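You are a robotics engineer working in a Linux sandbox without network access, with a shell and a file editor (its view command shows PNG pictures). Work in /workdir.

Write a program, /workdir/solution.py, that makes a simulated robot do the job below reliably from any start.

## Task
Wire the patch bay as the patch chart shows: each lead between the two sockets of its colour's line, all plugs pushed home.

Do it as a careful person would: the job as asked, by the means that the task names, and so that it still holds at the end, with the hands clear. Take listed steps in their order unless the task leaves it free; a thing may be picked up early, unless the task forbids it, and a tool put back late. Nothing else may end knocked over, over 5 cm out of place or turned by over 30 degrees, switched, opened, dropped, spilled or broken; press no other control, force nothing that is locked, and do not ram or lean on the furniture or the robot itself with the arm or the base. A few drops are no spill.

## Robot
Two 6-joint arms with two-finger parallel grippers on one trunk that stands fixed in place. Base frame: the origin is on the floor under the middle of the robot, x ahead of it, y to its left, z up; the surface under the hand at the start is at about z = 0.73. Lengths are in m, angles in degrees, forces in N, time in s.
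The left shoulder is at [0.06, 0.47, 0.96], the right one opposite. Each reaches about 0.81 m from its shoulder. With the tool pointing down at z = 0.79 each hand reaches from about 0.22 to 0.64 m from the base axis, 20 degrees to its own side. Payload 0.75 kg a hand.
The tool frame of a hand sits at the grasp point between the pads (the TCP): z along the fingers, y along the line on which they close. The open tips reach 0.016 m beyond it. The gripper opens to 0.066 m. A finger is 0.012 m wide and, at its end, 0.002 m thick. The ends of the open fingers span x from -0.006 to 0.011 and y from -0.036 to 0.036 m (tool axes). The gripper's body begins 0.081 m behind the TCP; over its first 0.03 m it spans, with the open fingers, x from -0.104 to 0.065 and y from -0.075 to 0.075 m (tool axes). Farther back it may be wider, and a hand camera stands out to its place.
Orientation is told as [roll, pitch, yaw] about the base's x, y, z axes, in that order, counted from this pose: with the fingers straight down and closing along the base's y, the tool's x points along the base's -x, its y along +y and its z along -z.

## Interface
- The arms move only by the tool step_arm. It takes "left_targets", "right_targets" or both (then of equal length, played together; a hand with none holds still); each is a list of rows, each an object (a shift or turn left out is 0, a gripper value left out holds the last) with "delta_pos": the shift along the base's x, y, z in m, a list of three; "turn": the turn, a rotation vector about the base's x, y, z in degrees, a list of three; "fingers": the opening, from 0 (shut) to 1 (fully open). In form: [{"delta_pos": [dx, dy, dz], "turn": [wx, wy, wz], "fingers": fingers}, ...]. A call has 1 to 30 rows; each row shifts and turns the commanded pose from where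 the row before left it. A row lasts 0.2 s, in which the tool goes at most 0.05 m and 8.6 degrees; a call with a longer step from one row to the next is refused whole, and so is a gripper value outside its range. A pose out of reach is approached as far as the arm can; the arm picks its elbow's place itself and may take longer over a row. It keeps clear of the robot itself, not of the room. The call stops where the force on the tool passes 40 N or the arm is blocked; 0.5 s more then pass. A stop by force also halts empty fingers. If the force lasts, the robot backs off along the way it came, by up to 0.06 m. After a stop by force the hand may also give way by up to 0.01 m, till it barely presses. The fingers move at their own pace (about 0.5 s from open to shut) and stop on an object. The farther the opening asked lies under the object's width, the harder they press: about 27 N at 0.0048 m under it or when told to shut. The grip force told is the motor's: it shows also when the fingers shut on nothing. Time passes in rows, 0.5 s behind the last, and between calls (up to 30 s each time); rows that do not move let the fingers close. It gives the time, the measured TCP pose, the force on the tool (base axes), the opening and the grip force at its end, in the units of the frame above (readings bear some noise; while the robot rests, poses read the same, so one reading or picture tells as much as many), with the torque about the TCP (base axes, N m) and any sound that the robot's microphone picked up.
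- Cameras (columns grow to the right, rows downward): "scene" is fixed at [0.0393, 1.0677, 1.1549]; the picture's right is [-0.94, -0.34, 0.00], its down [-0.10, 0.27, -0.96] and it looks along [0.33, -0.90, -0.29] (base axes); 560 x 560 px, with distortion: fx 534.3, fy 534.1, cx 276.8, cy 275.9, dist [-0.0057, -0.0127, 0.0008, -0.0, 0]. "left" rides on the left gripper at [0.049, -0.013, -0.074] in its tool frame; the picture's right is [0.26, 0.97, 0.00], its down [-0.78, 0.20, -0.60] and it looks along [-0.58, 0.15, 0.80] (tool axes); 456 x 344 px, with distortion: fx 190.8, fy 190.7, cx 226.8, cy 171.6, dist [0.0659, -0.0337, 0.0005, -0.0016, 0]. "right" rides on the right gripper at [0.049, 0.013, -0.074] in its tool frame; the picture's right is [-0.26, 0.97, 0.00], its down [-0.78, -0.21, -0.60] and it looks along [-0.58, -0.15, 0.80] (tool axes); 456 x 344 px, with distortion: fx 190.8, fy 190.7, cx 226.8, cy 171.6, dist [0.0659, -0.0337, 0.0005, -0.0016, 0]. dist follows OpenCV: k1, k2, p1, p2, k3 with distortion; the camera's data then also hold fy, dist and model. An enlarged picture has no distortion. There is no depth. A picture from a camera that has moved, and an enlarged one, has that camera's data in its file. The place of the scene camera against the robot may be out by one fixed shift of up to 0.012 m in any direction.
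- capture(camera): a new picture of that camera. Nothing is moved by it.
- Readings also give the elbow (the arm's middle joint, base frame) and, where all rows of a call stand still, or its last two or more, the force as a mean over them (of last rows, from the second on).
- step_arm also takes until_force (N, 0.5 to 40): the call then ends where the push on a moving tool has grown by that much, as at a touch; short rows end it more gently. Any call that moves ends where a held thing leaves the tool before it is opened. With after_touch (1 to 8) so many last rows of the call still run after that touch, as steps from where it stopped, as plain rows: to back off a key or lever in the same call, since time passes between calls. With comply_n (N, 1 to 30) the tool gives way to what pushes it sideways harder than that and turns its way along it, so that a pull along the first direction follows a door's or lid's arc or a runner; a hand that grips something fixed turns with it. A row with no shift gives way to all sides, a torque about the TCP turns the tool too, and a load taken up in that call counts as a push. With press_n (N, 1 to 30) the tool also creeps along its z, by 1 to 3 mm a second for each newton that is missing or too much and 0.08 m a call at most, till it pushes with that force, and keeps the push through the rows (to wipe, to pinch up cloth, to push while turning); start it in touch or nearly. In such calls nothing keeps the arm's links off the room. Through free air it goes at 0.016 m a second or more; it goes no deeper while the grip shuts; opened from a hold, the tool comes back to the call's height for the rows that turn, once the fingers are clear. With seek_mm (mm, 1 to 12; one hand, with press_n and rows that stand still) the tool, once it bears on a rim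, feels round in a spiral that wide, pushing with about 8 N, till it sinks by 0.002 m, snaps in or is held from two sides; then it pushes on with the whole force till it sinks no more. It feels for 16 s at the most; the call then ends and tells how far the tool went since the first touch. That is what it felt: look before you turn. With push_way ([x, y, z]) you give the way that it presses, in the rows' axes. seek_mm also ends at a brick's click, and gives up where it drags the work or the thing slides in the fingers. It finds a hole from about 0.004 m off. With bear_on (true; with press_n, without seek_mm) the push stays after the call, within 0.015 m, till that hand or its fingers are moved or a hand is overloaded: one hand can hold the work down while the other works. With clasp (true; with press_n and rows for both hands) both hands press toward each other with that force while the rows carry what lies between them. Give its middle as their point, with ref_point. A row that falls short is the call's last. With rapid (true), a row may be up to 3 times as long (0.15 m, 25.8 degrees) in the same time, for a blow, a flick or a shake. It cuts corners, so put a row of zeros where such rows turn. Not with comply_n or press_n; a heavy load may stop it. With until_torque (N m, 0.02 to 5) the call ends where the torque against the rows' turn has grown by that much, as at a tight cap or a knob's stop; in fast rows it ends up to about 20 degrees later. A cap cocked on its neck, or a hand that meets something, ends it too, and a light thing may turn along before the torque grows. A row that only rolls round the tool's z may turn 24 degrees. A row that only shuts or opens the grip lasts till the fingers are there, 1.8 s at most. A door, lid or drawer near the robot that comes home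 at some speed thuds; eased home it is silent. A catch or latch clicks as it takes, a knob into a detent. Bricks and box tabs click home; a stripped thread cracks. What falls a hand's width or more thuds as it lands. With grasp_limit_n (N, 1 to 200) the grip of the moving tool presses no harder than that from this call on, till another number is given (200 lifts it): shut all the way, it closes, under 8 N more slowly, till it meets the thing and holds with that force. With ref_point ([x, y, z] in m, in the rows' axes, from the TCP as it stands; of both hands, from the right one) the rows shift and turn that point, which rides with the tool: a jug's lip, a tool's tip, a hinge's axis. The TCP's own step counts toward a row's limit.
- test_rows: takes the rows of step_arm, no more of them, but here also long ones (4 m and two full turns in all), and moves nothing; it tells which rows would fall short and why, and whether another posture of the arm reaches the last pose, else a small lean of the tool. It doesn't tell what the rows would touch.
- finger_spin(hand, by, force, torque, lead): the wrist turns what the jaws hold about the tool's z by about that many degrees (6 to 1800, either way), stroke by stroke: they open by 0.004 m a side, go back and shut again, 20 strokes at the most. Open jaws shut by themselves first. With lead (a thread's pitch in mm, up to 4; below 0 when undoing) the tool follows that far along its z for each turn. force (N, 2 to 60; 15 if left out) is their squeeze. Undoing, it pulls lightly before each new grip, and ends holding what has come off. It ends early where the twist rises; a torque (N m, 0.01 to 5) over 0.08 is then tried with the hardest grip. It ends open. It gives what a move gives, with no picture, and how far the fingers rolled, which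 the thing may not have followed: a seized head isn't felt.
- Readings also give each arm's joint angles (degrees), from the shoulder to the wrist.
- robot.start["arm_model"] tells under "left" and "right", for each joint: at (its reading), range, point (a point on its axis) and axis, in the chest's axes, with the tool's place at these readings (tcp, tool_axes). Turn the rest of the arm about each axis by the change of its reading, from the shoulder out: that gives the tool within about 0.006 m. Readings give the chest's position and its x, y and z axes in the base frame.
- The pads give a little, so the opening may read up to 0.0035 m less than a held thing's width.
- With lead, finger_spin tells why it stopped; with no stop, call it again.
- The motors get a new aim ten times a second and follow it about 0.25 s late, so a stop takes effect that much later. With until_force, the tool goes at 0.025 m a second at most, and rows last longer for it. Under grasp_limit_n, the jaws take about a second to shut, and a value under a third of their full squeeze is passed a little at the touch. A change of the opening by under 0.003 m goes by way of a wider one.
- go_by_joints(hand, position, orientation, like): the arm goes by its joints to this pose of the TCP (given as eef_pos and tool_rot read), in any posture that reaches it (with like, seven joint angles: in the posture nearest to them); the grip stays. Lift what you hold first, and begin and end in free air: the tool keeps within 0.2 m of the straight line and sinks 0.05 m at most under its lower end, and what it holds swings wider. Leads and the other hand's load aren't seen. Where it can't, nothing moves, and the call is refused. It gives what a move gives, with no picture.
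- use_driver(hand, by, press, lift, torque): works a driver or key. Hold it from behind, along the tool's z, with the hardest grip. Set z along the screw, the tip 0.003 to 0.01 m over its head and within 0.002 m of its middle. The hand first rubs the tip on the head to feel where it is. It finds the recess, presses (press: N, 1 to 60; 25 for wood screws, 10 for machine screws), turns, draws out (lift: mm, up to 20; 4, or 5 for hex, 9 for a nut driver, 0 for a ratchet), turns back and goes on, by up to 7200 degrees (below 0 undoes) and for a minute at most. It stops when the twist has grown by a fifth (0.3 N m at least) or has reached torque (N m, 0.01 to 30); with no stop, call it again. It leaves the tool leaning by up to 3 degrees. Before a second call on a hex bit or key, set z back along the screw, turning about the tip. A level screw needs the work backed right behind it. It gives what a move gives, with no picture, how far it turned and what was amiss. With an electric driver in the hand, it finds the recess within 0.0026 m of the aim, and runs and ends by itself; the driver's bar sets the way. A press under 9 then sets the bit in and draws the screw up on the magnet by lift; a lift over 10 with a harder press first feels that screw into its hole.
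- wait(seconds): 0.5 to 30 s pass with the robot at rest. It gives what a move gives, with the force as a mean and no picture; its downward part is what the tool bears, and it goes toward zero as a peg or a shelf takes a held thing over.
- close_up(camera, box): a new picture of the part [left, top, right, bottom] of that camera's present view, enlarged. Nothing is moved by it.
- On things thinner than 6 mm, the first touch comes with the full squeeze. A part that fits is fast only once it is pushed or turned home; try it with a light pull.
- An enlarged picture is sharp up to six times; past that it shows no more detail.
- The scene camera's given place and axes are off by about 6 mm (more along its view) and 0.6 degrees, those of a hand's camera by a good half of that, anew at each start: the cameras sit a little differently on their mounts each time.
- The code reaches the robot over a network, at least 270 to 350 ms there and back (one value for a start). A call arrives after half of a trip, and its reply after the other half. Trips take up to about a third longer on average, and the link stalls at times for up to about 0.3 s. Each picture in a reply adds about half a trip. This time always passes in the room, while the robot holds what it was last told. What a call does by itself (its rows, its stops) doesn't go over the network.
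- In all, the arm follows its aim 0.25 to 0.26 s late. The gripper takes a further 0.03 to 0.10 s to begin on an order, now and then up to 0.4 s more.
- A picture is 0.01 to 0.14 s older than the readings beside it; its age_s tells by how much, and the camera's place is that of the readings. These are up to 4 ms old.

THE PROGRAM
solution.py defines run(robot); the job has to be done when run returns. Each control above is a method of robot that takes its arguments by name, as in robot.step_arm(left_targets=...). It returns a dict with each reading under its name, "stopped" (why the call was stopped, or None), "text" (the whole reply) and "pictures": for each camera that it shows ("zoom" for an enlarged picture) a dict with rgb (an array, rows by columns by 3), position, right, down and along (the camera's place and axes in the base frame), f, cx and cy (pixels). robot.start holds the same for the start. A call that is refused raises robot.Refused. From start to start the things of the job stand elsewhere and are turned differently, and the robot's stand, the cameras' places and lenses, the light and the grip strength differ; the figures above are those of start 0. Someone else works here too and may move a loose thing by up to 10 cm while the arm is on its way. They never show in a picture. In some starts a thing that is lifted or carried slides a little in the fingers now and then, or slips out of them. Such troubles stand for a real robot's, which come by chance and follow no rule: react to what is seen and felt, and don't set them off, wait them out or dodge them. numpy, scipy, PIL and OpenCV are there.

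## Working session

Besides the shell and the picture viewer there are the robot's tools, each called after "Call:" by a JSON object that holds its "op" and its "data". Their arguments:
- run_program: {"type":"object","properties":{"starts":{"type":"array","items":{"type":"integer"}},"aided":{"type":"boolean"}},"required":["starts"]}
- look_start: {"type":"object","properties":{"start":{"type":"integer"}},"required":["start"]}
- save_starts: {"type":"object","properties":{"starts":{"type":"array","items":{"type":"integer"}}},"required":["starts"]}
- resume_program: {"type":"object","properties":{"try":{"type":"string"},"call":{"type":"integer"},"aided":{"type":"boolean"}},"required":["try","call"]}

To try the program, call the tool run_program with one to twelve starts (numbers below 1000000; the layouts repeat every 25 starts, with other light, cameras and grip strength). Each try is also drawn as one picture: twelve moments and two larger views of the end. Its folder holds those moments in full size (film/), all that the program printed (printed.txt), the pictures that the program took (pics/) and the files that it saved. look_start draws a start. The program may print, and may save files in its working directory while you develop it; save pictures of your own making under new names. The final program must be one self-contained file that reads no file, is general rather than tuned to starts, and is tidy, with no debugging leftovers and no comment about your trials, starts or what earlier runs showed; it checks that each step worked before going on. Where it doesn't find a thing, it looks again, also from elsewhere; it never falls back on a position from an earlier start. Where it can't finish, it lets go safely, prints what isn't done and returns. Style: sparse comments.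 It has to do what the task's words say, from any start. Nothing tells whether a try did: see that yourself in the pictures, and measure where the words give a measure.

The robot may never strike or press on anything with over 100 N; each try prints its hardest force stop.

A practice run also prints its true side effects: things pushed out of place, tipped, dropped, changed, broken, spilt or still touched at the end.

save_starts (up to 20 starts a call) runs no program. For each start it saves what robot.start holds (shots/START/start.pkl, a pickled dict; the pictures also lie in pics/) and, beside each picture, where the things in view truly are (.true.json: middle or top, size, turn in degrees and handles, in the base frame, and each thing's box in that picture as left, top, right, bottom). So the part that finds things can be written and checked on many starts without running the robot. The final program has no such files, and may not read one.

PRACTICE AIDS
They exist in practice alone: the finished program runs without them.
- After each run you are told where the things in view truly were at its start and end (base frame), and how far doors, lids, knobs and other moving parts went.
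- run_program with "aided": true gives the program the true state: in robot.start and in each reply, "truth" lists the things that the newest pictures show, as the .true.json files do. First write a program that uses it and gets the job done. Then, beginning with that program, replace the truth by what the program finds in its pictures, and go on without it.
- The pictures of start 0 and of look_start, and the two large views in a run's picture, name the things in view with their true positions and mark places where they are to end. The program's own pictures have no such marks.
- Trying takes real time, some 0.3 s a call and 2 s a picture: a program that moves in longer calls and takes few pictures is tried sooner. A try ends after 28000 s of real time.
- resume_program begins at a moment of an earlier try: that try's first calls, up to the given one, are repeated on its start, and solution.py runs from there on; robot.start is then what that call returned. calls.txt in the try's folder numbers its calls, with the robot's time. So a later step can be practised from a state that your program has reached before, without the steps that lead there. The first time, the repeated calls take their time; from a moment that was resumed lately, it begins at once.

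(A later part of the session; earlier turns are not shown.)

```bash
cd /workdir && wc -l src/*.py && cat mk.sh && cat src/a_arm.py src/b_grid.py
```

```text
   364 src/a_arm.py
    56 src/b_grid.py
   163 src/c_bay.py
   244 src/d_plugs.py
    32 src/dev_rec.py
   104 src/e_room.py
    40 src/f_chart.py
   207 src/g_table.py
   177 src/h_insert.py
   367 src/i_job.py
   437 src/j_job.py
    93 src/x_exp1.py
   107 src/x_exp2.py
    94 src/x_exp3.py
    11 src/x_full.py
    11 src/x_short.py
    31 src/x_survey.py
  2538 total
#!/bin/bash
cd /workdir; cat src/[a-w]_*.py src/dev_rec.py src/$1.py > solution.py; python3 -m py_compile solution.py && echo built
"""Wires a patch bay as its chart shows: lower row first, then the upper row."""
import collections
import contextlib
import functools
import itertools
import re

import cv2
import numpy as np
from scipy.optimize import least_squares
from scipy.spatial.transform import Rotation

X, Y, Z = np.eye(3)
DEG = np.pi / 180
TABLE = 0.73
OPEN = 0.066
DOWN = np.diag([-1.0, 1.0, -1.0])


class Trouble(Exception):
    """A step did not work."""


def unit(v):
    return v / np.linalg.norm(v, axis=-1, keepdims=True)


def rot(v):
    return cv2.Rodrigues(np.asarray(v, float))[0]


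def rotvec(R):
    return Rotation.from_matrix(R).as_rotvec()


def pose(R, p):
    T = np.eye(4)
    T[:3, :3], T[:3, 3] = R, p
    return T


def inv(T):
    return pose(T[:3, :3].T, -T[:3, :3].T @ T[:3, 3])


def apply(T, p):
    return np.asarray(p) @ T[:3, :3].T + T[:3, 3]


def shifted(T, d):
    return pose(T[:3, :3], T[:3, 3] + d)


def aimed(yaw=0.0, pitch=0.0, roll=0.0):
    """Tool facing yaw, its fingers swung forward by pitch and to the left by roll (degrees)."""
    return rot(Z * yaw * DEG) @ rot(X * roll * DEG) @ rot(-Y * pitch * DEG) @ DOWN


def heading(v):
    return np.arctan2(v[1], v[0]) / DEG


def wrapped(angle):
    return (angle + 180) % 360 - 180


def level(yaw):
    """Level directions with these headings."""
    yaw = np.multiply(yaw, DEG)
    return np.stack([np.cos(yaw), np.sin(yaw), 0 * yaw], -1)


def lattice(*axes):
    return np.array(list(itertools.product(*axes)), float)


# ---------------------------------------------------------------- arms

class Arm:
    """Kinematics of one arm, the errors of its readings, and its motion."""

    JOINTS = [0, 1, 3, 4, 5, 6]
    PLAY = np.array([0.27, 0.58, 0.40, 0.05, 0.05, 0.03]) * DEG
    STIFFNESS = np.array([50.0, 150, 190, 60, 100, 50])
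    # Spread of the errors: joint zeros, bending under weight, turn and shift of the camera.
    SPREAD = np.r_[np.array([1, 0.7, 0.7, 2.5, 1.5, 2.5]) * DEG, np.array([1, 1.5, 4, 4]) * DEG,
                   [0.35 * DEG] * 3, [0.003] * 3]

    def __init__(self, rig, side):
        self.rig, self.side = rig, side
        self.sign = 1 if side == "left" else -1
        model = rig.state["arm_model"][side]
        chest = np.array(rig.state["chest position"])
        self.axes = unit(np.array(model["axis"])[self.JOINTS])
        self.points = np.array(model["point"])[self.JOINTS] + chest
        self.at = np.array(model["at"])[self.JOINTS] * DEG
        self.limits = np.array(model["range"])[self.JOINTS] * DEG
        self.home = pose(rot(rotvec(np.array(model["tool_axes"]).T)), model["tcp"] + chest)
        self.wrist = apply(inv(self.home), self.points[4])
        self.shoulder = self.points[1]
        picture = rig.state["pictures"][side]
        self.lens = {k: v for k, v in picture.items() if k != "rgb"}
        self.size = picture["rgb"].shape[1::-1]
        self.mount = inv(self.home) @ camera_pose(picture)
        self.errors = np.zeros(len(self.SPREAD))
        self.white, self.levels = np.full(3, 160.0), []
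        self.q, self.aim, self.doubt = self.at.copy(), self.at.copy(), 1.0
        self.held = None

    @property
    def opening(self):
        return float(self.read("opening"))

    def read(self, name):
        return np.array(self.rig.state[f"{self.side}_{name}"])

    def chain(self, q):
        """Joint axes, points on them and the tool's pose."""
        R, t = np.eye(3), np.zeros(3)
        axes, points = np.empty((6, 3)), np.empty((6, 3))
        for j, (a, p) in enumerate(zip(self.axes, self.points)):
            axes[j], points[j] = R @ a, R @ p + t
            R = R @ rot(a * (q[j] - self.at[j]))
            t = points[j] - R @ p
        return axes, points, pose(R, t) @ self.home

    def fk(self, q):
        return self.chain(q)[2]

    def levers(self, q):
        axes, points, T = self.chain(q)
        r = apply(T, [0, 0, -0.12]) - points
        return r[:, 0] * axes[:, 1] - r[:, 1] * axes[:, 0]

    def bend(self, levers, errors):
        return errors[:6] + np.r_[0, errors[6:10], 0] * levers

    def true(self, q):
        return self.fk(q + self.bend(self.levers(q), self.errors))

    @property
    def tool(self):
        return self.true(self.q)

    def eye(self, errors=None):
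        """The camera's pose in the tool frame."""
        e = self.errors if errors is None else errors
        return pose(self.mount[:3, :3] @ rot(e[10:13]), self.mount[:3, 3] + e[13:16])

    def ik(self, T):
        """Joint angles with the elbow up and the wrist bent down, or None."""
        w = apply(T, self.wrist) - self.shoulder
        upper, fore = self.points[2] - self.shoulder, self.points[4] - self.points[2]
        a, b, c = (np.linalg.norm(v) for v in (upper, fore, w))
        if not abs(a - b) + 0.02 < c < a + b - 1e-4:
            return None
        out = np.cross(self.axes[1], Z)
        rise = np.arctan2(w[2], np.hypot(*w[:2]))
        d1 = np.arctan2(upper[2], upper @ out) - rise - np.arccos((a * a + c * c - b * b) / (2 * a * c))
        d2 = np.arctan2(fore[2], fore @ out) - rise + np.arccos((b * b + c * c - a * a) / (2 * b * c)) - d1
        q = self.at + [(heading(w) - heading(out)) * DEG * self.axes[0][2], d1, d2, 0, 0, 0]
        q[3:5] = 0
        axes, _, straight = self.chain(q)
        ahead, side = straight[:3, 2], axes[4]
        z = T[:3, 2]
        q[4] = np.arccos(np.clip(ahead @ z, -1, 1))
        hinge = np.cross(ahead, z)
        q[3] = np.arctan2(np.cross(side, hinge) @ axes[3], side @ hinge)
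        axes, _, near = self.chain(q)
        q[5] += np.arctan2(np.cross(near[:3, 0], T[:3, 0]) @ axes[5], near[:3, 0] @ T[:3, 0])
        return self.refine((q + np.pi) % (2 * np.pi) - np.pi, T, 1)

    def refine(self, q, T, steps=3):
        for _ in range(steps):
            axes, points, now = self.chain(q)
            J = np.c_[np.cross(axes, now[:3, 3] - points), 0.2 * axes].T
            miss = np.r_[T[:3, 3] - now[:3, 3], 0.2 * rotvec(T[:3, :3] @ now[:3, :3].T)]
            q = q + np.linalg.solve(J.T @ J + 1e-7 * np.eye(6), J.T @ miss)
        return q

    def solve(self, T):
        """Joint readings at which the tool truly has this pose, or None."""
        q = self.ik(T)
        if q is None:
            return None
        return q - self.bend(self.levers(q - self.errors[:6]), self.errors)

    def margin(self, T):
        """Degrees left to the nearest joint stop or singular posture."""
        q = self.solve(T)
        if q is None:
            return -90.0
        room = np.minimum(q - self.limits[:, 0], self.limits[:, 1] - q) / DEG
        return min(room.min() - 3, (q[2] / DEG - 30) / 2, q[4] / DEG - 10, 100 - abs(q[3]) / DEG)

    def update(self):
        R = Rotation.from_euler("xyz", self.read("tool_rot"), degrees=True).as_matrix() @ DOWN
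        q = self.read("joint angles")[self.JOINTS] * DEG
        self.q = self.refine(q, pose(R, self.read("eef_pos")), 2)

    def plan(self, start, targets, step, turn):
        """Joint readings, row by row, along straight lines through the targets."""
        path = [start]
        for T in targets:
            q0, q1 = path[-1], self.solve(T)
            if q1 is None:
                raise Trouble(f"the {self.side} hand cannot reach {T[:3, 3].round(3)}")
            A, B = self.fk(q0), self.fk(q1)
            angle = max(np.linalg.norm(rotvec(B[:3, :3] @ A[:3, :3].T)), 0.7 * np.abs(q1 - q0).max()) / DEG
            n = int(max(np.linalg.norm(B[:3, 3] - A[:3, 3]) / step, angle / turn)) + 1
            for t in np.arange(1, n + 1) / n:
                q = q0 + t * (q1 - q0)
                if angle < 60:
                    R = rot(t * rotvec(B[:3, :3] @ A[:3, :3].T)) @ A[:3, :3]
                else:
                    R = self.fk(q)[:3, :3]
                line = self.ik(pose(R, A[:3, 3] + t * (B[:3, 3] - A[:3, 3])))
                good = line is not None and line[2] > 24 * DEG and np.abs(line - q).max() < 60 * DEG
                path.append(line if good else q)
        return path

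    def aims(self, path):
        """Commands that lead the joints along a path, taking up their friction play as they reverse."""
        play, aims = np.clip(self.aim - path[0], -self.PLAY, self.PLAY), []
        for q0, q1 in zip(path, path[1:]):
            play = np.clip(play + 8 * (q1 - q0), -self.PLAY, self.PLAY)
            aims.append(q1 + play)
        return aims

    def steer(self, aims, fingers=None, **options):
        rows, poses = [], [self.fk(q) for q in [self.aim, *aims]]
        for A, B in zip(poses, poses[1:]):
            shift, turn = B[:3, 3] - A[:3, 3], rotvec(B[:3, :3] @ A[:3, :3].T) / DEG
            n = int(max(np.linalg.norm(shift) / 0.049, np.linalg.norm(turn) / 8.5)) + 1
            rows += [{"delta_pos": (shift / n).tolist(), "turn": (turn / n).tolist()} for _ in range(n)]
        if fingers is not None:
            rows[0]["fingers"] = min(fingers / OPEN, 1.0)
        self.aim = aims[-1]
        return self.send(rows, **options)

    def send(self, rows, **options):
        for k in range(0, len(rows), 30):
            reply = self.rig.call("step_arm", **{self.side + "_targets": rows[k:k + 30]}, **options)
            if reply["stopped"]:
                self.aim, self.doubt = self.q.copy(), 1.0
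                break
        return reply

    def move(self, *targets, step=0.035, turn=7.5, **options):
        """A move through free air, from which the arm learns how its joints trail their commands."""
        path = self.plan(self.q, targets, step, turn)
        aims = self.aims(path)
        reply = self.steer(aims, **options)
        if not reply["stopped"]:
            lag, span = self.aim - self.q, np.abs(path[-1] - path[0]).max()
            play = aims[-1] - path[-1] if span > 5 * DEG else np.clip(lag, -self.PLAY, self.PLAY)
            # The wrist strays anew with every move, so only a part of its miss is worth correcting.
            self.doubt += 0.02 + (span / (15 * DEG)) ** 2
            self.aim = self.q + play + (lag - play) * np.r_[0, 0, 0, 1, 1, 1] / (1 + self.doubt)
            self.doubt /= 1 + self.doubt
        return reply

    def give(self, point, force):
        """How far the joints yield when this point of the tool exerts a force."""
        axes, points, T = self.chain(self.q)
        return np.cross(axes, apply(T, point) - points) @ force / self.STIFFNESS

    def grip(self, width, limit=200):
        return self.send([{"fingers": min(width / OPEN, 1.0)}], grasp_limit_n=limit)


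# ---------------------------------------------------------------- pictures

def camera_pose(picture):
    R = np.array([picture["right"], picture["down"], picture["along"]]).T
    return pose(rot(rotvec(R)), picture["position"])


class View:
    """A picture of a hand camera, with the arm's posture when it was taken."""

    def __init__(self, arm, picture):
        self.arm, self.rgb, self.lens = arm, picture["rgb"], picture
        # The arm may have settled a little since its last reading.
        read = arm.fk(arm.q)
        self.q = arm.q = arm.refine(arm.q, shifted(read, picture["position"] - (read @ arm.mount)[:3, 3]), 1)
        self.levers = arm.levers(self.q)
        self.swing = inv(arm.fk(self.q) @ arm.mount) @ camera_pose(picture)
        self.place()

    def place(self):
        self.pose = self.arm.true(self.q) @ self.arm.eye() @ self.swing
        self.in_tool = self.arm.eye() @ pose(self.swing[:3, :3], 0)
        self.tool = self.pose @ inv(self.in_tool)

    def shades(self):
        return shades(self)

    def soft(self):
        return cv2.GaussianBlur(np.sqrt(self.rgb.astype(np.float32) + 5), (0, 0), 0.8)

    def project(self, points, camera=None):
        return pixels(self.lens, apply(inv(self.pose if camera is None else camera), points))

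    def rays(self, px):
        """Directions in the camera's frame."""
        lens = self.lens
        K = np.array([[lens["f"], 0, lens["cx"]], [0, lens.get("fy", lens["f"]), lens["cy"]], [0, 0, 1]])
        xy = cv2.undistortPoints(np.reshape(px, (-1, 1, 2)).astype(float), K, lens.get("dist"))[:, 0]
        return unit(np.c_[xy, np.ones(len(xy))])

    def inside(self, px, margin=0):
        h, w = self.rgb.shape[:2]
        return ((px >= margin) & (px <= [w - 1 - margin, h - 1 - margin])).all(-1)


def pixels(lens, c):
    z = np.maximum(c[..., 2], 1e-3)
    x, y = c[..., 0] / z, c[..., 1] / z
    if lens.get("dist") is not None:
        k1, k2, p1, p2, k3 = lens["dist"]
        r2 = np.minimum(x * x + y * y, 3.0)
        g = 1 + r2 * (k1 + r2 * (k2 + r2 * k3))
        x, y = x * g + 2 * p1 * x * y + p2 * (r2 + 2 * x * x), y * g + p1 * (r2 + 2 * y * y) + 2 * p2 * x * y
    return np.stack([lens["f"] * x + lens["cx"], lens.get("fy", lens["f"]) * y + lens["cy"]], -1)


def sample(image, px):
    px = np.asarray(px, np.float32)
    grid = px.reshape(-1, px.shape[-2], 2)
    out = cv2.remap(image, grid[..., 0], grid[..., 1], cv2.INTER_LINEAR, borderMode=cv2.BORDER_REPLICATE)
    return out.reshape(px.shape[:-1] + image.shape[2:])


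class Rig:
    """The robot and its latest readings."""

    def __init__(self, robot):
        self.robot, self.state = robot, dict(robot.start)
        self.arms = [Arm(self, "left"), Arm(self, "right")]
        self.sounds = []

    def call(self, name, **arguments):
        reply = getattr(self.robot, name)(**arguments)
        self.sounds += re.findall("snap|pop", reply.get("heard") or "")
        if "left_eef_pos" in reply:
            self.state.update(reply)
            for arm in self.arms:
                arm.update()
        return reply

    def look(self, arm, points=None, border=8):
        """The whole view, or a close-up round these points."""
        if points is None:
            return View(arm, self.call("capture", camera=arm.side)["pictures"][arm.side])
        px = pixels(arm.lens, apply(inv(arm.tool @ arm.eye()), points))
        size = np.array(arm.size)
        low, high = np.clip(px.min(0) - border, 0, size), np.clip(px.max(0) + border, 0, size)
        span = size * np.clip(((high - low) / size).max(), 1 / 6, 1)
        corner = np.clip((low + high - span) / 2, 0, size - span)
        box = [int(round(v)) for v in (*corner, *(corner + span))]
        return View(arm, self.call("close_up", camera=arm.side, box=box)["pictures"]["zoom"])


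# ---------------------------------------------------------------- rows of sockets

def dark_spots(rgb, most=90):
    """Centres of the most distinct dark, round spots."""
    grey = rgb.max(2).astype(np.float32)
    grey = np.minimum(grey / (cv2.dilate(cv2.blur(grey, (3, 3)), np.ones((25, 25))) + 25), 1)
    best = np.zeros_like(grey)
    for sigma in (2.0, 2.8, 4.0, 5.6):
        soft = cv2.GaussianBlur(grey, (0, 0), sigma)
        xx, yy, xy = (cv2.Sobel(soft, cv2.CV_32F, i, j) for i, j in ((2, 0), (0, 2), (1, 1)))
        best = np.maximum(best, sigma ** 2 * ((xx + yy) / 2 - np.hypot((xx - yy) / 2, xy)))
    best = cv2.GaussianBlur(best, (0, 0), 1.0)
    v, u = np.nonzero((best == cv2.dilate(best, np.ones((7, 7)))) & (best > 0.25 * best.max()))
    order = np.argsort(-best[v, u])[:most]
    return np.c_[u, v][order].astype(float)


def even_runs(points, least):
    """Runs of points in line whose spacing changes only as perspective changes it."""
    runs = []
    for a, p in enumerate(points):
        for b in np.argsort(np.linalg.norm(points - p, axis=1))[1:9]:
            run, step = [a, b], points[b] - p
            while np.linalg.norm(step) > 8:
                miss = (points - points[run[-1]] - step) @ np.array([step, [-step[1], step[0]]]).T / (step @ step)
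                miss = np.hypot(miss[:, 0], 2 * miss[:, 1])
                if miss.min() > 0.25:
                    break
                run.append(miss.argmin())
                step = points[run[-1]] - points[run[-2]]
            if len(run) >= least:
                runs.append(run)
    return runs


def find_grids(view):
    """Patterns of two rows of eight spots, as pixels: lower row first, columns from the left."""
    spots = dark_spots(view.rgb)
    rays = view.rays(spots)
    flat = rays[:, :2] / rays[:, 2:] * view.lens["f"]
    world = rays @ view.pose[:3, :3].T
    runs = [r for r in even_runs(flat, 8) if len(r) == 8 and np.cross(world[r[0]], world[r[-1]])[2] < 0]
    model = np.array([[c, r] for r in range(2) for c in range(8)], float)
    grids = []
    for lower, upper in itertools.permutations(runs, 2):
        if set(lower) & set(upper) or (world[upper, 2] < world[lower, 2]).any():
            continue
        H = cv2.findHomography(model, flat[lower + upper])[0]
        if H is not None:
            fitted = cv2.perspectiveTransform(model[None], H)[0]
            miss = np.linalg.norm(fitted - flat[lower + upper], axis=1).max()
            if miss < 2.5:
                grids.append((miss, spots[lower + upper]))
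    return [grid for _, grid in sorted(grids, key=lambda g: g[0])]
```

```bash
cd /workdir && cat src/j_job.py
```

```text
# ---------------------------------------------------------------- the job

class Job(Hands):
    """Fills the lower row from the outside in, then the upper row in the reverse order.

    Meanwhile each lead's loose plug waits on the side of its upper socket, fanned out so that it lies free,
    and the leads that are not yet due lie out of the way.
    """

    STEPS, PATIENCE = 90, 9

    def __init__(self, robot):
        super().__init__(robot)
        self.lines, self.sides, self.spreads, self.order = {}, {}, {}, []
        self.laid, self.failed, self.hands_for = [], [], {}
        self.setbacks, self.chores = collections.Counter(), collections.Counter()

    def plan(self, lines):
        self.lines = lines
        self.sides = {colour: np.sign(SOCKETS[upper, 1]) for colour, (_, upper) in lines.items()}
        depths = {colour: round(-self.sides[colour] * SOCKETS[lower, 1], 3) for colour, (lower, _) in lines.items()}
        self.order = sorted(lines, key=lambda colour: (depths[colour], self.sides[colour]))
        self.spreads = dict.fromkeys(lines, 58)
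        for side in (1, -1):
            outer = [colour for colour in self.order if self.sides[colour] == side and depths[colour] < 0]
            self.spreads.update(zip(outer, 52 + 12.5 * len(outer) * np.linspace(-1, 1, len(outer))))
        note('calibrated', errors=[a.errors for a in self.arms], place=self.bay.place, white=[a.white for a in self.arms], chart=self.room.chart, lines=self.lines)

    def seated(self, colour, socket):
        return Plug(colour, (HOME - TIP) * X, X, 1).moved(self.bay.mouth(socket))

    def anchor(self, colour):
        """The lead's plugged end, or None."""
        return next((self.seated(colour, socket) for socket in self.lines[colour] if socket in self.room.filled), None)

    def due(self, colour):
        return next(socket for socket in self.lines[colour] if socket not in self.room.filled)

    def berth(self, colour):
        """Where the lead's loose plug is to wait."""
        return mate_of(self.seated(colour, self.lines[colour][0]), self.sides[colour], self.spreads[colour])

    def hanging(self, arm, held):
        """The tool's poses that hang the other plug over its berth and let its tip touch down, or None."""
        spot = self.berth(held.colour).at(TIP + 0.03)
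        ahead = heading(self.seated(held.colour, self.lines[held.colour][0]).at(-0.07) - spot)
        for nearer, (tilt, droop, drop), turn in itertools.product((0, 0.03, 0.06), HANGS, range(0, 151, 30)):
            yaw = ahead + turn * self.sides[held.colour]
            centre = spot + nearer * level(ahead) + droop * level(yaw)
            poses = [carrying(held, centre + (drop + rise) * Z, yaw, tilt=tilt) for rise in (0.045, -0.015)]
            if all(self.can(arm, T) for T in poses):
                return poses
        return None

    def takers(self, colour):
        """The hands that can plug this lead into the socket that is due."""
        held, socket = nominal_hold(colour), self.due(colour)
        if socket not in self.hands_for:
            arms = [arm for arm in self.arms if self.way_in(arm, held, socket)]
            self.hands_for[socket] = [arm for arm in arms if self.anchor(colour) or self.hanging(arm, held)] or arms
        return self.hands_for[socket]

    def failures(self, plug):
        return [grip for grip in self.failed
                if grip.plug.colour == plug.colour and np.linalg.norm(grip.plug.centre - plug.centre) < 0.02]

    def loose(self, colour):
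        """The lead's loose plugs; looks again from elsewhere if need be."""
        anchor = self.anchor(colour)
        near = anchor and self.table.trace(anchor).path[-1]
        for _ in itertools.chain([None], self.search(near)):
            plugs = self.table.plugs(colour)[:3]
            log('plugs', colour, [(p.centre[:2] - self.bay.place[:2], round(heading(p.axis)), round(float(p.score), 2)) for p in plugs])
            if any(len(self.failures(plug)) < 2 for plug in plugs):
                break
        return plugs

    def cable(self, colour):
        cables = [cable for cable in map(self.table.trace, self.table.plugs(colour)[:2]) if cable.score > 0.4]
        return max(cables, key=lambda cable: cable.score, default=None)

    def topmost(self, cable):
        """The free lead that has to be lifted before this one; itself if none lies on it."""
        others = [self.cable(colour) for colour in self.order if colour != cable.colour and not self.anchor(colour)]
        for other in filter(None, others * 2):
            if other is not cable and self.table.lies_on(other, cable):
                log('covered', cable.colour, 'by', other.colour)
                cable = other
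        return cable

    def allowed(self, *chore, tries=3):
        """Counts a chore, which is given up after some tries."""
        self.chores[chore] += 1
        return self.chores[chore] <= tries

    def grips(self, plug):
        takers, failures = self.takers(plug.colour), self.failures(plug)
        crowding = 40 * self.table.clutter(footprints(plug, -0.003, 0.009, 0.0185), plug.colour) + 60 * (0.85 - plug.score)
        for arm, pitch in itertools.product(self.arms, (22, 15, 30, 0, -15)):
            way = arm in takers and pitch > 0 and self.way_in(arm, nominal_hold(None, pitch), self.due(plug.colour))
            for roll in (0, -10, 10, -20, 20, -30, 30):
                G = grasp_pose(plug, pitch, roll)
                if self.can(arm, G, GAPE, 0.004, 2) and self.can(arm, raised(G, 0.03), GAPE, 0.004, 1):
                    direct = bool(way) and abs(roll) < 25
                    cost = (crowding + 0.7 * abs(roll) + 0.5 * abs(pitch - 22) + max(12 - arm.margin(G), 0)
                            + 500 * max(0.025 - self.room.clearance(G, GAPE), 0) + (way[0] / 2 if direct else 60)
                            + sum(20 + 20 * (g.arm is arm and (g.pitch, g.roll) == (pitch, roll)) for g in failures))
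                    yield Grip(cost, arm, plug, pitch, roll, direct)

    def best_grip(self, plugs):
        return min((grip for plug in plugs for grip in self.grips(plug)), key=lambda grip: grip.cost, default=None)

    # ---- moving leads

    def moved(self, colour):
        self.failed = [grip for grip in self.failed if grip.plug.colour != colour]
        self.laid = [other for other in self.laid if other != colour] + [colour] * bool(self.anchor(colour))

    def is_ready(self, colour, bend, yaw):
        """Whether a lead laid down so can be gripped by the plug that turns it to its side."""
        centre = bend + SPAN * level(yaw) - 0.022 * self.sides[colour] * level(yaw + 90) + (RADIUS - CORD) * Z
        return self.handy(Plug(colour, centre, level(yaw), 1), self.takers(colour))

    def in_reach(self, arm, bend, yaw):
        return any(self.can(arm, pinch_pose(bend, yaw + turn, pitch), PINCH, 0.015, 8)
                   for turn in (90, -90) for pitch in (0, 15))

    def bend_pinches(self, cable):
        return self.pinches(cable, LENGTH / 2 + np.arange(-0.07, 0.071, 0.01), LENGTH / 2)

    def lifting(self, pinch, cable):
        """The poses that lift a pinched lead till it hangs free, or None."""
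        slack = cable.path[[0, -1]].mean(0) - pinch.point
        way = [pinch_pose(pinch.point + share * slack + z * Z, pinch.yaw, pinch.pitch) for share, z in LIFTING]
        way = [T for T in way[:-1] if self.can(pinch.arm, T, PINCH, 0.008)] + [self.over_middle(way[-1])]
        return way if abs(pinch.run - LENGTH / 2) < 0.035 and self.flows(pinch.arm, way) else None

    def laying(self, pinch, cable, bed):
        """The poses that bring a pinched lead to a bed, or None."""
        turn = wrapped(pinch.yaw - heading(cable.path[[0, -1]].mean(0) - cable.path[len(cable.path) // 2]))
        turn = np.sign(turn) * np.clip(abs(turn), 50, 130)
        if bed.move == "drag":
            stages = [(pinch.point, pinch.yaw - turn, 0.018)]
            stages += [(*dragged(cable, bed.bend, share), 0.018) for share in (0.25, 0.5, 0.75, 0.95)]
        else:
            trail = TRAIL * (bed.move == "trail")
            stages = [(bed.bend + (trail + distance) * level(bed.yaw), bed.yaw, z) for distance, z in LAYING]
            stages += [(bed.bend + 0.01 * level(bed.yaw), bed.yaw, 0.018)] * bool(trail)
        way = [pinch_pose(point + z * Z, yaw + turn, pinch.pitch) for point, yaw, z in stages + [(bed.bend, bed.yaw, 0.006)]]
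        if bed.move != "drag":
            way.insert(0, self.over_middle(way[0]))
        return way if self.flows(pinch.arm, way[::-1]) else None

    def shift(self, cable, beds, penalty, least=400):
        """Moves a free lead by its bend to the best of these beds; tells whether there is a way."""
        beds, best, tried = sorted(beds, key=lambda bed: bed.cost), None, set()
        extra = functools.cache(lambda k: penalty(beds[k].bend, beds[k].yaw))
        for pinch in self.bend_pinches(cable):
            kind = pinch.arm, pinch.flip, pinch.pitch
            if kind in tried:
                continue
            tried.add(kind)
            up = self.lifting(pinch, cable)
            for k, bed in enumerate(beds):
                cost = pinch.cost + bed.cost
                if cost >= least:
                    break
                if (up or bed.move == "drag") and pinch.arm.sign * bed.bend[1] > -0.12 and cost + extra(k) < least:
                    down = self.laying(pinch, cable, bed)
                    if down:
                        least, best = cost + extra(k), (pinch, bed, up, down)
        if best is None:
            log('TROUBLE', cable.colour, 'cannot be moved')
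            return False
        pinch, bed, up, down = best
        log('=====', cable.colour, bed.move, 'to', pinch.arm.side, round(pinch.cost), pinch.flip, pinch.pitch, round(bed.cost), round(least - bed.cost - pinch.cost), np.array([bed.bend[0] - self.room.edge, bed.bend[1] - self.room.middle[1]]), round(bed.yaw))
        note('shift', colour=cable.colour, path=cable.path, bend=bed.bend, yaw=bed.yaw, move=bed.move)
        down = self.laying(self.pinch_up(cable.colour, pinch), cable, bed) or down
        if bed.move != "drag":
            self.travel(pinch.arm, *up[1:], *down[:2], step=0.025)
            self.rig.call("wait", seconds=1.5)
        self.lay(pinch.arm, down[1 if bed.move == "drag" else 2:])
        self.moved(cable.colour)
        return True

    def beds_aside(self, cable):
        return sum((self.table.beds(cable, move, True) for move in ("drag", "trail", "lift")), [])

    def store(self, cable, least=400):
        """Moves a lead to a lane. One that is due late has to wait on its own side, and is passed over if need be."""
        colour, side = cable.colour, self.sides[cable.colour]
        late, keeper = self.order.index(colour) > 2, self.arms[side < 0]
        near = [pinch for pinch in self.bend_pinches(cable) if pinch.arm is keeper and pinch.cost < 25]
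        if late and len(self.laid) < 2 and not near and side * cable.path[:, 1].mean() < 0.05 and self.allowed(colour, "pass"):
            if self.shift(cable, self.table.beds(cable, "lift", False), lambda *bed: 1000 * (not self.in_reach(keeper, *bed))):
                return True

        def penalty(bend, yaw):
            if late and side * (bend[1] - self.room.middle[1]) < 0:
                return 80
            return 15 * (late and not self.is_ready(colour, bend, yaw))

        return self.shift(cable, self.beds_aside(cable), penalty, least)

    def lay_ready(self, cable):
        beds = self.beds_aside(cable) + self.table.beds(cable, "lift", False)
        return self.shift(cable, beds, lambda bend, yaw: 150 * (not self.is_ready(cable.colour, bend, yaw)))

    def tug(self, colour):
        """Draws a plugged lead by its cable onto the open table."""
        anchor, side = self.anchor(colour), self.sides[colour]
        for pinch in self.pinches(self.table.trace(anchor), np.arange(0.13, 0.245, 0.01), 0.22)[:40]:
            radius = min(0.68 * pinch.run, np.linalg.norm(pinch.point - anchor.at(TAIL)) + 0.03)
            for bearing, tangent in itertools.product((125, 145), (80, 110, 50, 140)):
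                spot = np.r_[(anchor.at(TAIL) + radius * level(side * bearing))[:2], TABLE + 0.008]
                turn = wrapped(side * tangent + pinch.flip - pinch.yaw)
                way = [pinch_pose(pinch.point + share * (spot - pinch.point) + z * Z, pinch.yaw + share * turn, pinch.pitch)
                       for share, z in ((0, 0.02), (0.15, 0.06), (0.5, 0.07), (0.9, 0.06), (1, 0))]
                if self.flows(pinch.arm, way):
                    log('=====', colour, 'tug', pinch.arm.side, round(pinch.cost), pinch.run, pinch.flip, pinch.pitch, bearing, turn)
                    self.pinch_up(colour, pinch)
                    self.lay(pinch.arm, way[1:])
                    return self.moved(colour)
        raise Trouble(f"the {colour} lead is out of reach")

    def set_down(self, arm, takers):
        """Lays the held plug on bare table where its cable leaves it be and one of these hands can grip it well."""
        colour, now = arm.held.colour, arm.held.moved(arm.tool)
        x, y, yaws = lattice(np.arange(-0.19, -0.05, 0.01), np.arange(-0.45, 0.46, 0.01), np.arange(-180, 180, 15)).T
        centres, axes = np.c_[x, y, 0 * x] + self.room.middle + RADIUS * Z, level(yaws)

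        def off(plug):
            return np.linalg.norm(centres - plug.centre, axis=1) + 0.04 * np.linalg.norm(axes - plug.axis, axis=1)

        anchor = self.anchor(colour)
        costs = 100 * off(now) + 500 * np.maximum(self.room.edge + 0.04 - (centres - SPAN * axes)[:, 0], 0)
        if anchor:
            costs = 300 * np.min([off(mate_of(anchor, hand, spread)) + 0.04 * (hand != self.sides[colour])
                                  for hand in (1, -1) for spread in range(15, 91, 15)], 0)
            costs += (600 if self.pending()[0] == 0 else 100) * off(self.berth(colour))
            costs += 1000 * (np.linalg.norm(centres - 0.06 * axes - anchor.at(TAIL), axis=1) > 0.2)
        costs += 1000 * (arm.sign * centres[:, 1] < -0.12)
        costs += 1000 * np.all([taker.sign * centres[:, 1] < -0.08 for taker in takers], 0)
        near = np.argsort(costs)[:2500]
        centres, axes, costs = centres[near], axes[near], costs[near] + self.table.berths(colour, centres[near], axes[near])
        for k in np.argsort(costs)[:min(600, (costs < 1000).sum())]:
            spot = Plug(colour, centres[k], axes[k], 1)
            poses = (setting_down(arm.held, spot, roll) for roll in (0, -10, 10))
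            T = next((T for T in poses if self.can(arm, T) and self.can(arm, raised(T, 0.045), margin=1)), None)
            if T is not None and self.handy(spot, takers):
                log('set down', round(costs[k]), spot.centre - self.bay.place[:3], round(heading(spot.axis)))
                note('landing', mate=vars(spot))
                self.carry(arm, raised(T, 0.045))
                arm.move(T, step=0.012)
                self.let_go(arm)
                return self.moved(colour)
        raise Trouble(f"there is no room to lay the {colour} plug down")

    def plug_in(self, arm, roll):
        colour, socket = arm.held.colour, self.due(arm.held.colour)
        insertion = Insertion(arm, self.bay, arm.held, socket, roll)
        goal = insertion.pose(-30, 0, 35)
        hanging = not self.anchor(colour) and self.hanging(arm, arm.held)
        if hanging:
            note('landing', mate=vars(self.berth(colour)))
            now = arm.held.moved(arm.tool)
            lift = self.over_middle(carrying(arm.held, [*now.centre[:2], TABLE + 0.34], heading(now.axis)))
            self.travel(arm, *[lift] * bool(self.can(arm, lift)), hanging[0], step=0.03)
            self.travel(arm, hanging[1], goal, step=0.025)
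        else:
            self.carry(arm, goal)
        self.drive(insertion, insertion.run)
        try:
            self.secure(arm, colour, socket, roll, insertion.snapped)
        finally:
            self.moved(colour)
        self.setbacks[colour] = 0

    def take(self, grip, plug_in=True):
        """Picks up a loose plug and plugs it in, or else lays it where that can be done."""
        arm, colour = grip.arm, grip.plug.colour
        log('=====', colour, self.due(colour) if plug_in else 'fan', arm.side, round(grip.cost), grip.pitch, grip.roll)
        note('step', colour=colour, sock=self.due(colour), side=arm.side, plug=vars(grip.plug))
        self.failed.append(grip)
        self.pick(grip)
        way = plug_in and firm(arm.held) and self.way_in(arm, arm.held, self.due(colour))
        log('way', way)
        if way:
            self.plug_in(arm, way[1])
        else:
            self.setbacks[colour] += 0.5 * plug_in
            self.set_down(arm, self.takers(colour))

    # ---- deciding

    def start_lead(self, colour):
        """Plugs a free lead in by the plug that turns it to its side, or lays it ready for that."""
        plugs = self.loose(colour)
        if not plugs:
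            raise Trouble(f"the {colour} lead was not found")
        cable = self.cable(colour)
        top = cable and self.topmost(cable)
        if top is not cable and self.allowed(colour, top.colour, "uncover", tries=1) and self.store(top, 120):
            return
        sure = [plug for plug in plugs[:2] if plug.score > min(0.55, plugs[0].score - 0.1)]
        proper = [plug for plug in sure if self.table.trace(plug).hand == self.sides[colour]]
        grip = self.best_grip(proper)
        log('proper', len(proper), grip and (grip.arm.side, round(grip.cost), grip.direct))
        if not (grip and grip.direct and grip.cost < 50):
            self.chores[colour, "ready"] += 1
            if cable and self.chores[colour, "ready"] % 4 and self.lay_ready(cable):
                return
            grip = grip or self.best_grip(plugs)
        if grip is None:
            raise Trouble(f"the {colour} lead is out of reach")
        self.take(grip)

    def finish_lead(self, colour, plug_in=True):
        grip = self.best_grip(self.loose(colour))
        if grip and grip.cost < 110 and len(self.failures(grip.plug)) < 3:
            return self.take(grip, plug_in)
        self.setbacks[colour] += 0.5
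        try:
            self.tug(colour)
        finally:
            self.failed = [g for g in self.failed if g.plug.colour != colour]

    def astray(self, colour):
        """Whether a lead's loose plug lies far from its berth, or in the way of the next one."""
        offs = [plug.centre - self.berth(colour).centre for plug in self.table.plugs(colour)]
        log('berth', colour, [off[:2] * 1000 for off in offs])
        return not any(off[0] > -0.02 and np.linalg.norm(off) < 0.06 for off in offs)

    def in_the_way(self, cable):
        """How urgently a lead has to be moved: out of the work area, or where it lies across the lanes."""
        tips = cable.path[[0, -1]] + (TIP - TAIL) * unit(cable.path[[0, -1]] - cable.path[[2, -3]])
        x, y, _ = (cable.path - [self.room.edge, self.room.middle[1], 0]).T
        askew = not self.laid and ((x < LANES[2]) & (np.abs(y) > 0.33)).any() and np.abs(x[:, None] - LANES).max(0).min() > 0.055
        return max(self.room.work_area(np.r_[cable.path, tips]).max(), 0.04 * askew)

    def tidy(self, due, *later):
        """Does one thing that clears the way for the lower row; tells whether there was any."""
        stage = len(self.laid)
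        self.room.spare_side = 0 if stage else -self.sides[due]
        if later and stage and self.astray(self.laid[-1]) and self.allowed(self.laid[-1], "fan"):
            self.finish_lead(self.laid[-1], plug_in=False)
            return True
        cables = filter(None, [self.cable(colour) for colour in later if not self.anchor(colour)])
        for cable in sorted(filter(self.in_the_way, cables), key=lambda cable: -np.abs(cable.path[:, 1] - self.room.middle[1]).max()):
            top, tries = self.topmost(cable), 4 if self.in_the_way(cable) == 1 else 1
            if self.allowed(cable.colour, top.colour, stage, tries=tries) and self.store(top):
                return True
        return False

    def pending(self):
        """The row that is due, and its leads, the most pressing first."""
        for row, order in enumerate((self.order, self.laid[::-1])):
            leads = [colour for colour in order
                     if self.lines[colour][row] not in self.room.filled and self.setbacks[colour] < self.PATIENCE]
            if leads:
                return row, sorted(leads, key=lambda colour: leads.index(colour) + 0.3 * self.setbacks[colour])
        return None, []

    def inspect(self, sockets):
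        """Looks again at plugs that may have come loose."""
        self.rig.sounds.clear()
        for socket in sockets:
            colour = self.room.filled[socket]
            ways = {arm: self.way_in(arm, nominal_hold(colour), socket) for arm in self.arms}
            for arm in sorted(filter(ways.get, ways), key=ways.get)[:1]:
                with self.safely():
                    T = insertion_pose(nominal_hold(colour), self.bay.mouth(socket), ways[arm][1], -0.005 * X)
                    self.travel(arm, raised(T, 0.06), fingers=OPEN)
                    self.secure(arm, colour, socket, ways[arm][1], socket in self.home)

    @contextlib.contextmanager
    def safely(self, colour=None):
        """Counts a failed step against its lead and frees the hands."""
        try:
            yield
        except Exception:
            log('TROUBLE', _tb.format_exc(limit=-1).strip().split('\n')[-1])
            if 'Trouble' not in _tb.format_exc().strip().split('\n')[-1]: log(_tb.format_exc())  # dev
            self.setbacks[colour] += 1
            for arm in self.arms:
                self.recover(arm)

    def recover(self, arm):
        with contextlib.suppress(Trouble):
            if arm.held is not None and arm.opening > 0.008:
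                self.set_down(arm, self.arms)
        with contextlib.suppress(Trouble):
            if 0.0008 < arm.opening < 0.015 and arm.tool[2, 3] > TABLE + 0.06:
                self.travel(arm, self.over_middle(shifted(arm.tool, (TABLE + 0.06 - arm.tool[2, 3]) * Z)), step=0.02)
        with contextlib.suppress(Trouble):
            if arm.opening < 0.015 or arm.tool[2, 3] < TABLE + 0.03:
                self.let_go(arm)
        arm.held = None

    def wire(self):
        for _ in range(self.STEPS):
            if "pop" in self.rig.sounds:
                self.inspect(sorted(self.room.filled))
            row, leads = self.pending()
            if not leads:
                break
            if _REC.t > LIMIT: break  # dev
            tidied = True
            with self.safely():
                self.overlook()
                tidied = row == 0 and self.tidy(*leads)
            if not tidied:
                with self.safely(leads[0]):
                    (self.finish_lead if self.anchor(leads[0]) else self.start_lead)(leads[0])
        self.inspect(sorted(set(self.room.filled) - self.home))

    def report(self):
        """Takes the hands clear and prints what is not done."""
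        if self.bay.place is not None:
            with self.safely():
                self.withdraw()
        undone = [f"{colour} to socket {socket % 8 + 1} of the {('lower', 'upper')[socket // 8]} row"
                  for colour, sockets in self.lines.items() for socket in sockets if socket not in self.home]
        if undone or not self.lines:
            print("Not done:", "; ".join(undone) or "the bay or its chart could not be made out")


def run(robot):
    job = Job(robot)
    for _ in range(2):
        if not job.lines:
            with job.safely():
                job.plan(job.get_bearings())
    job.wire()
    job.report()
```

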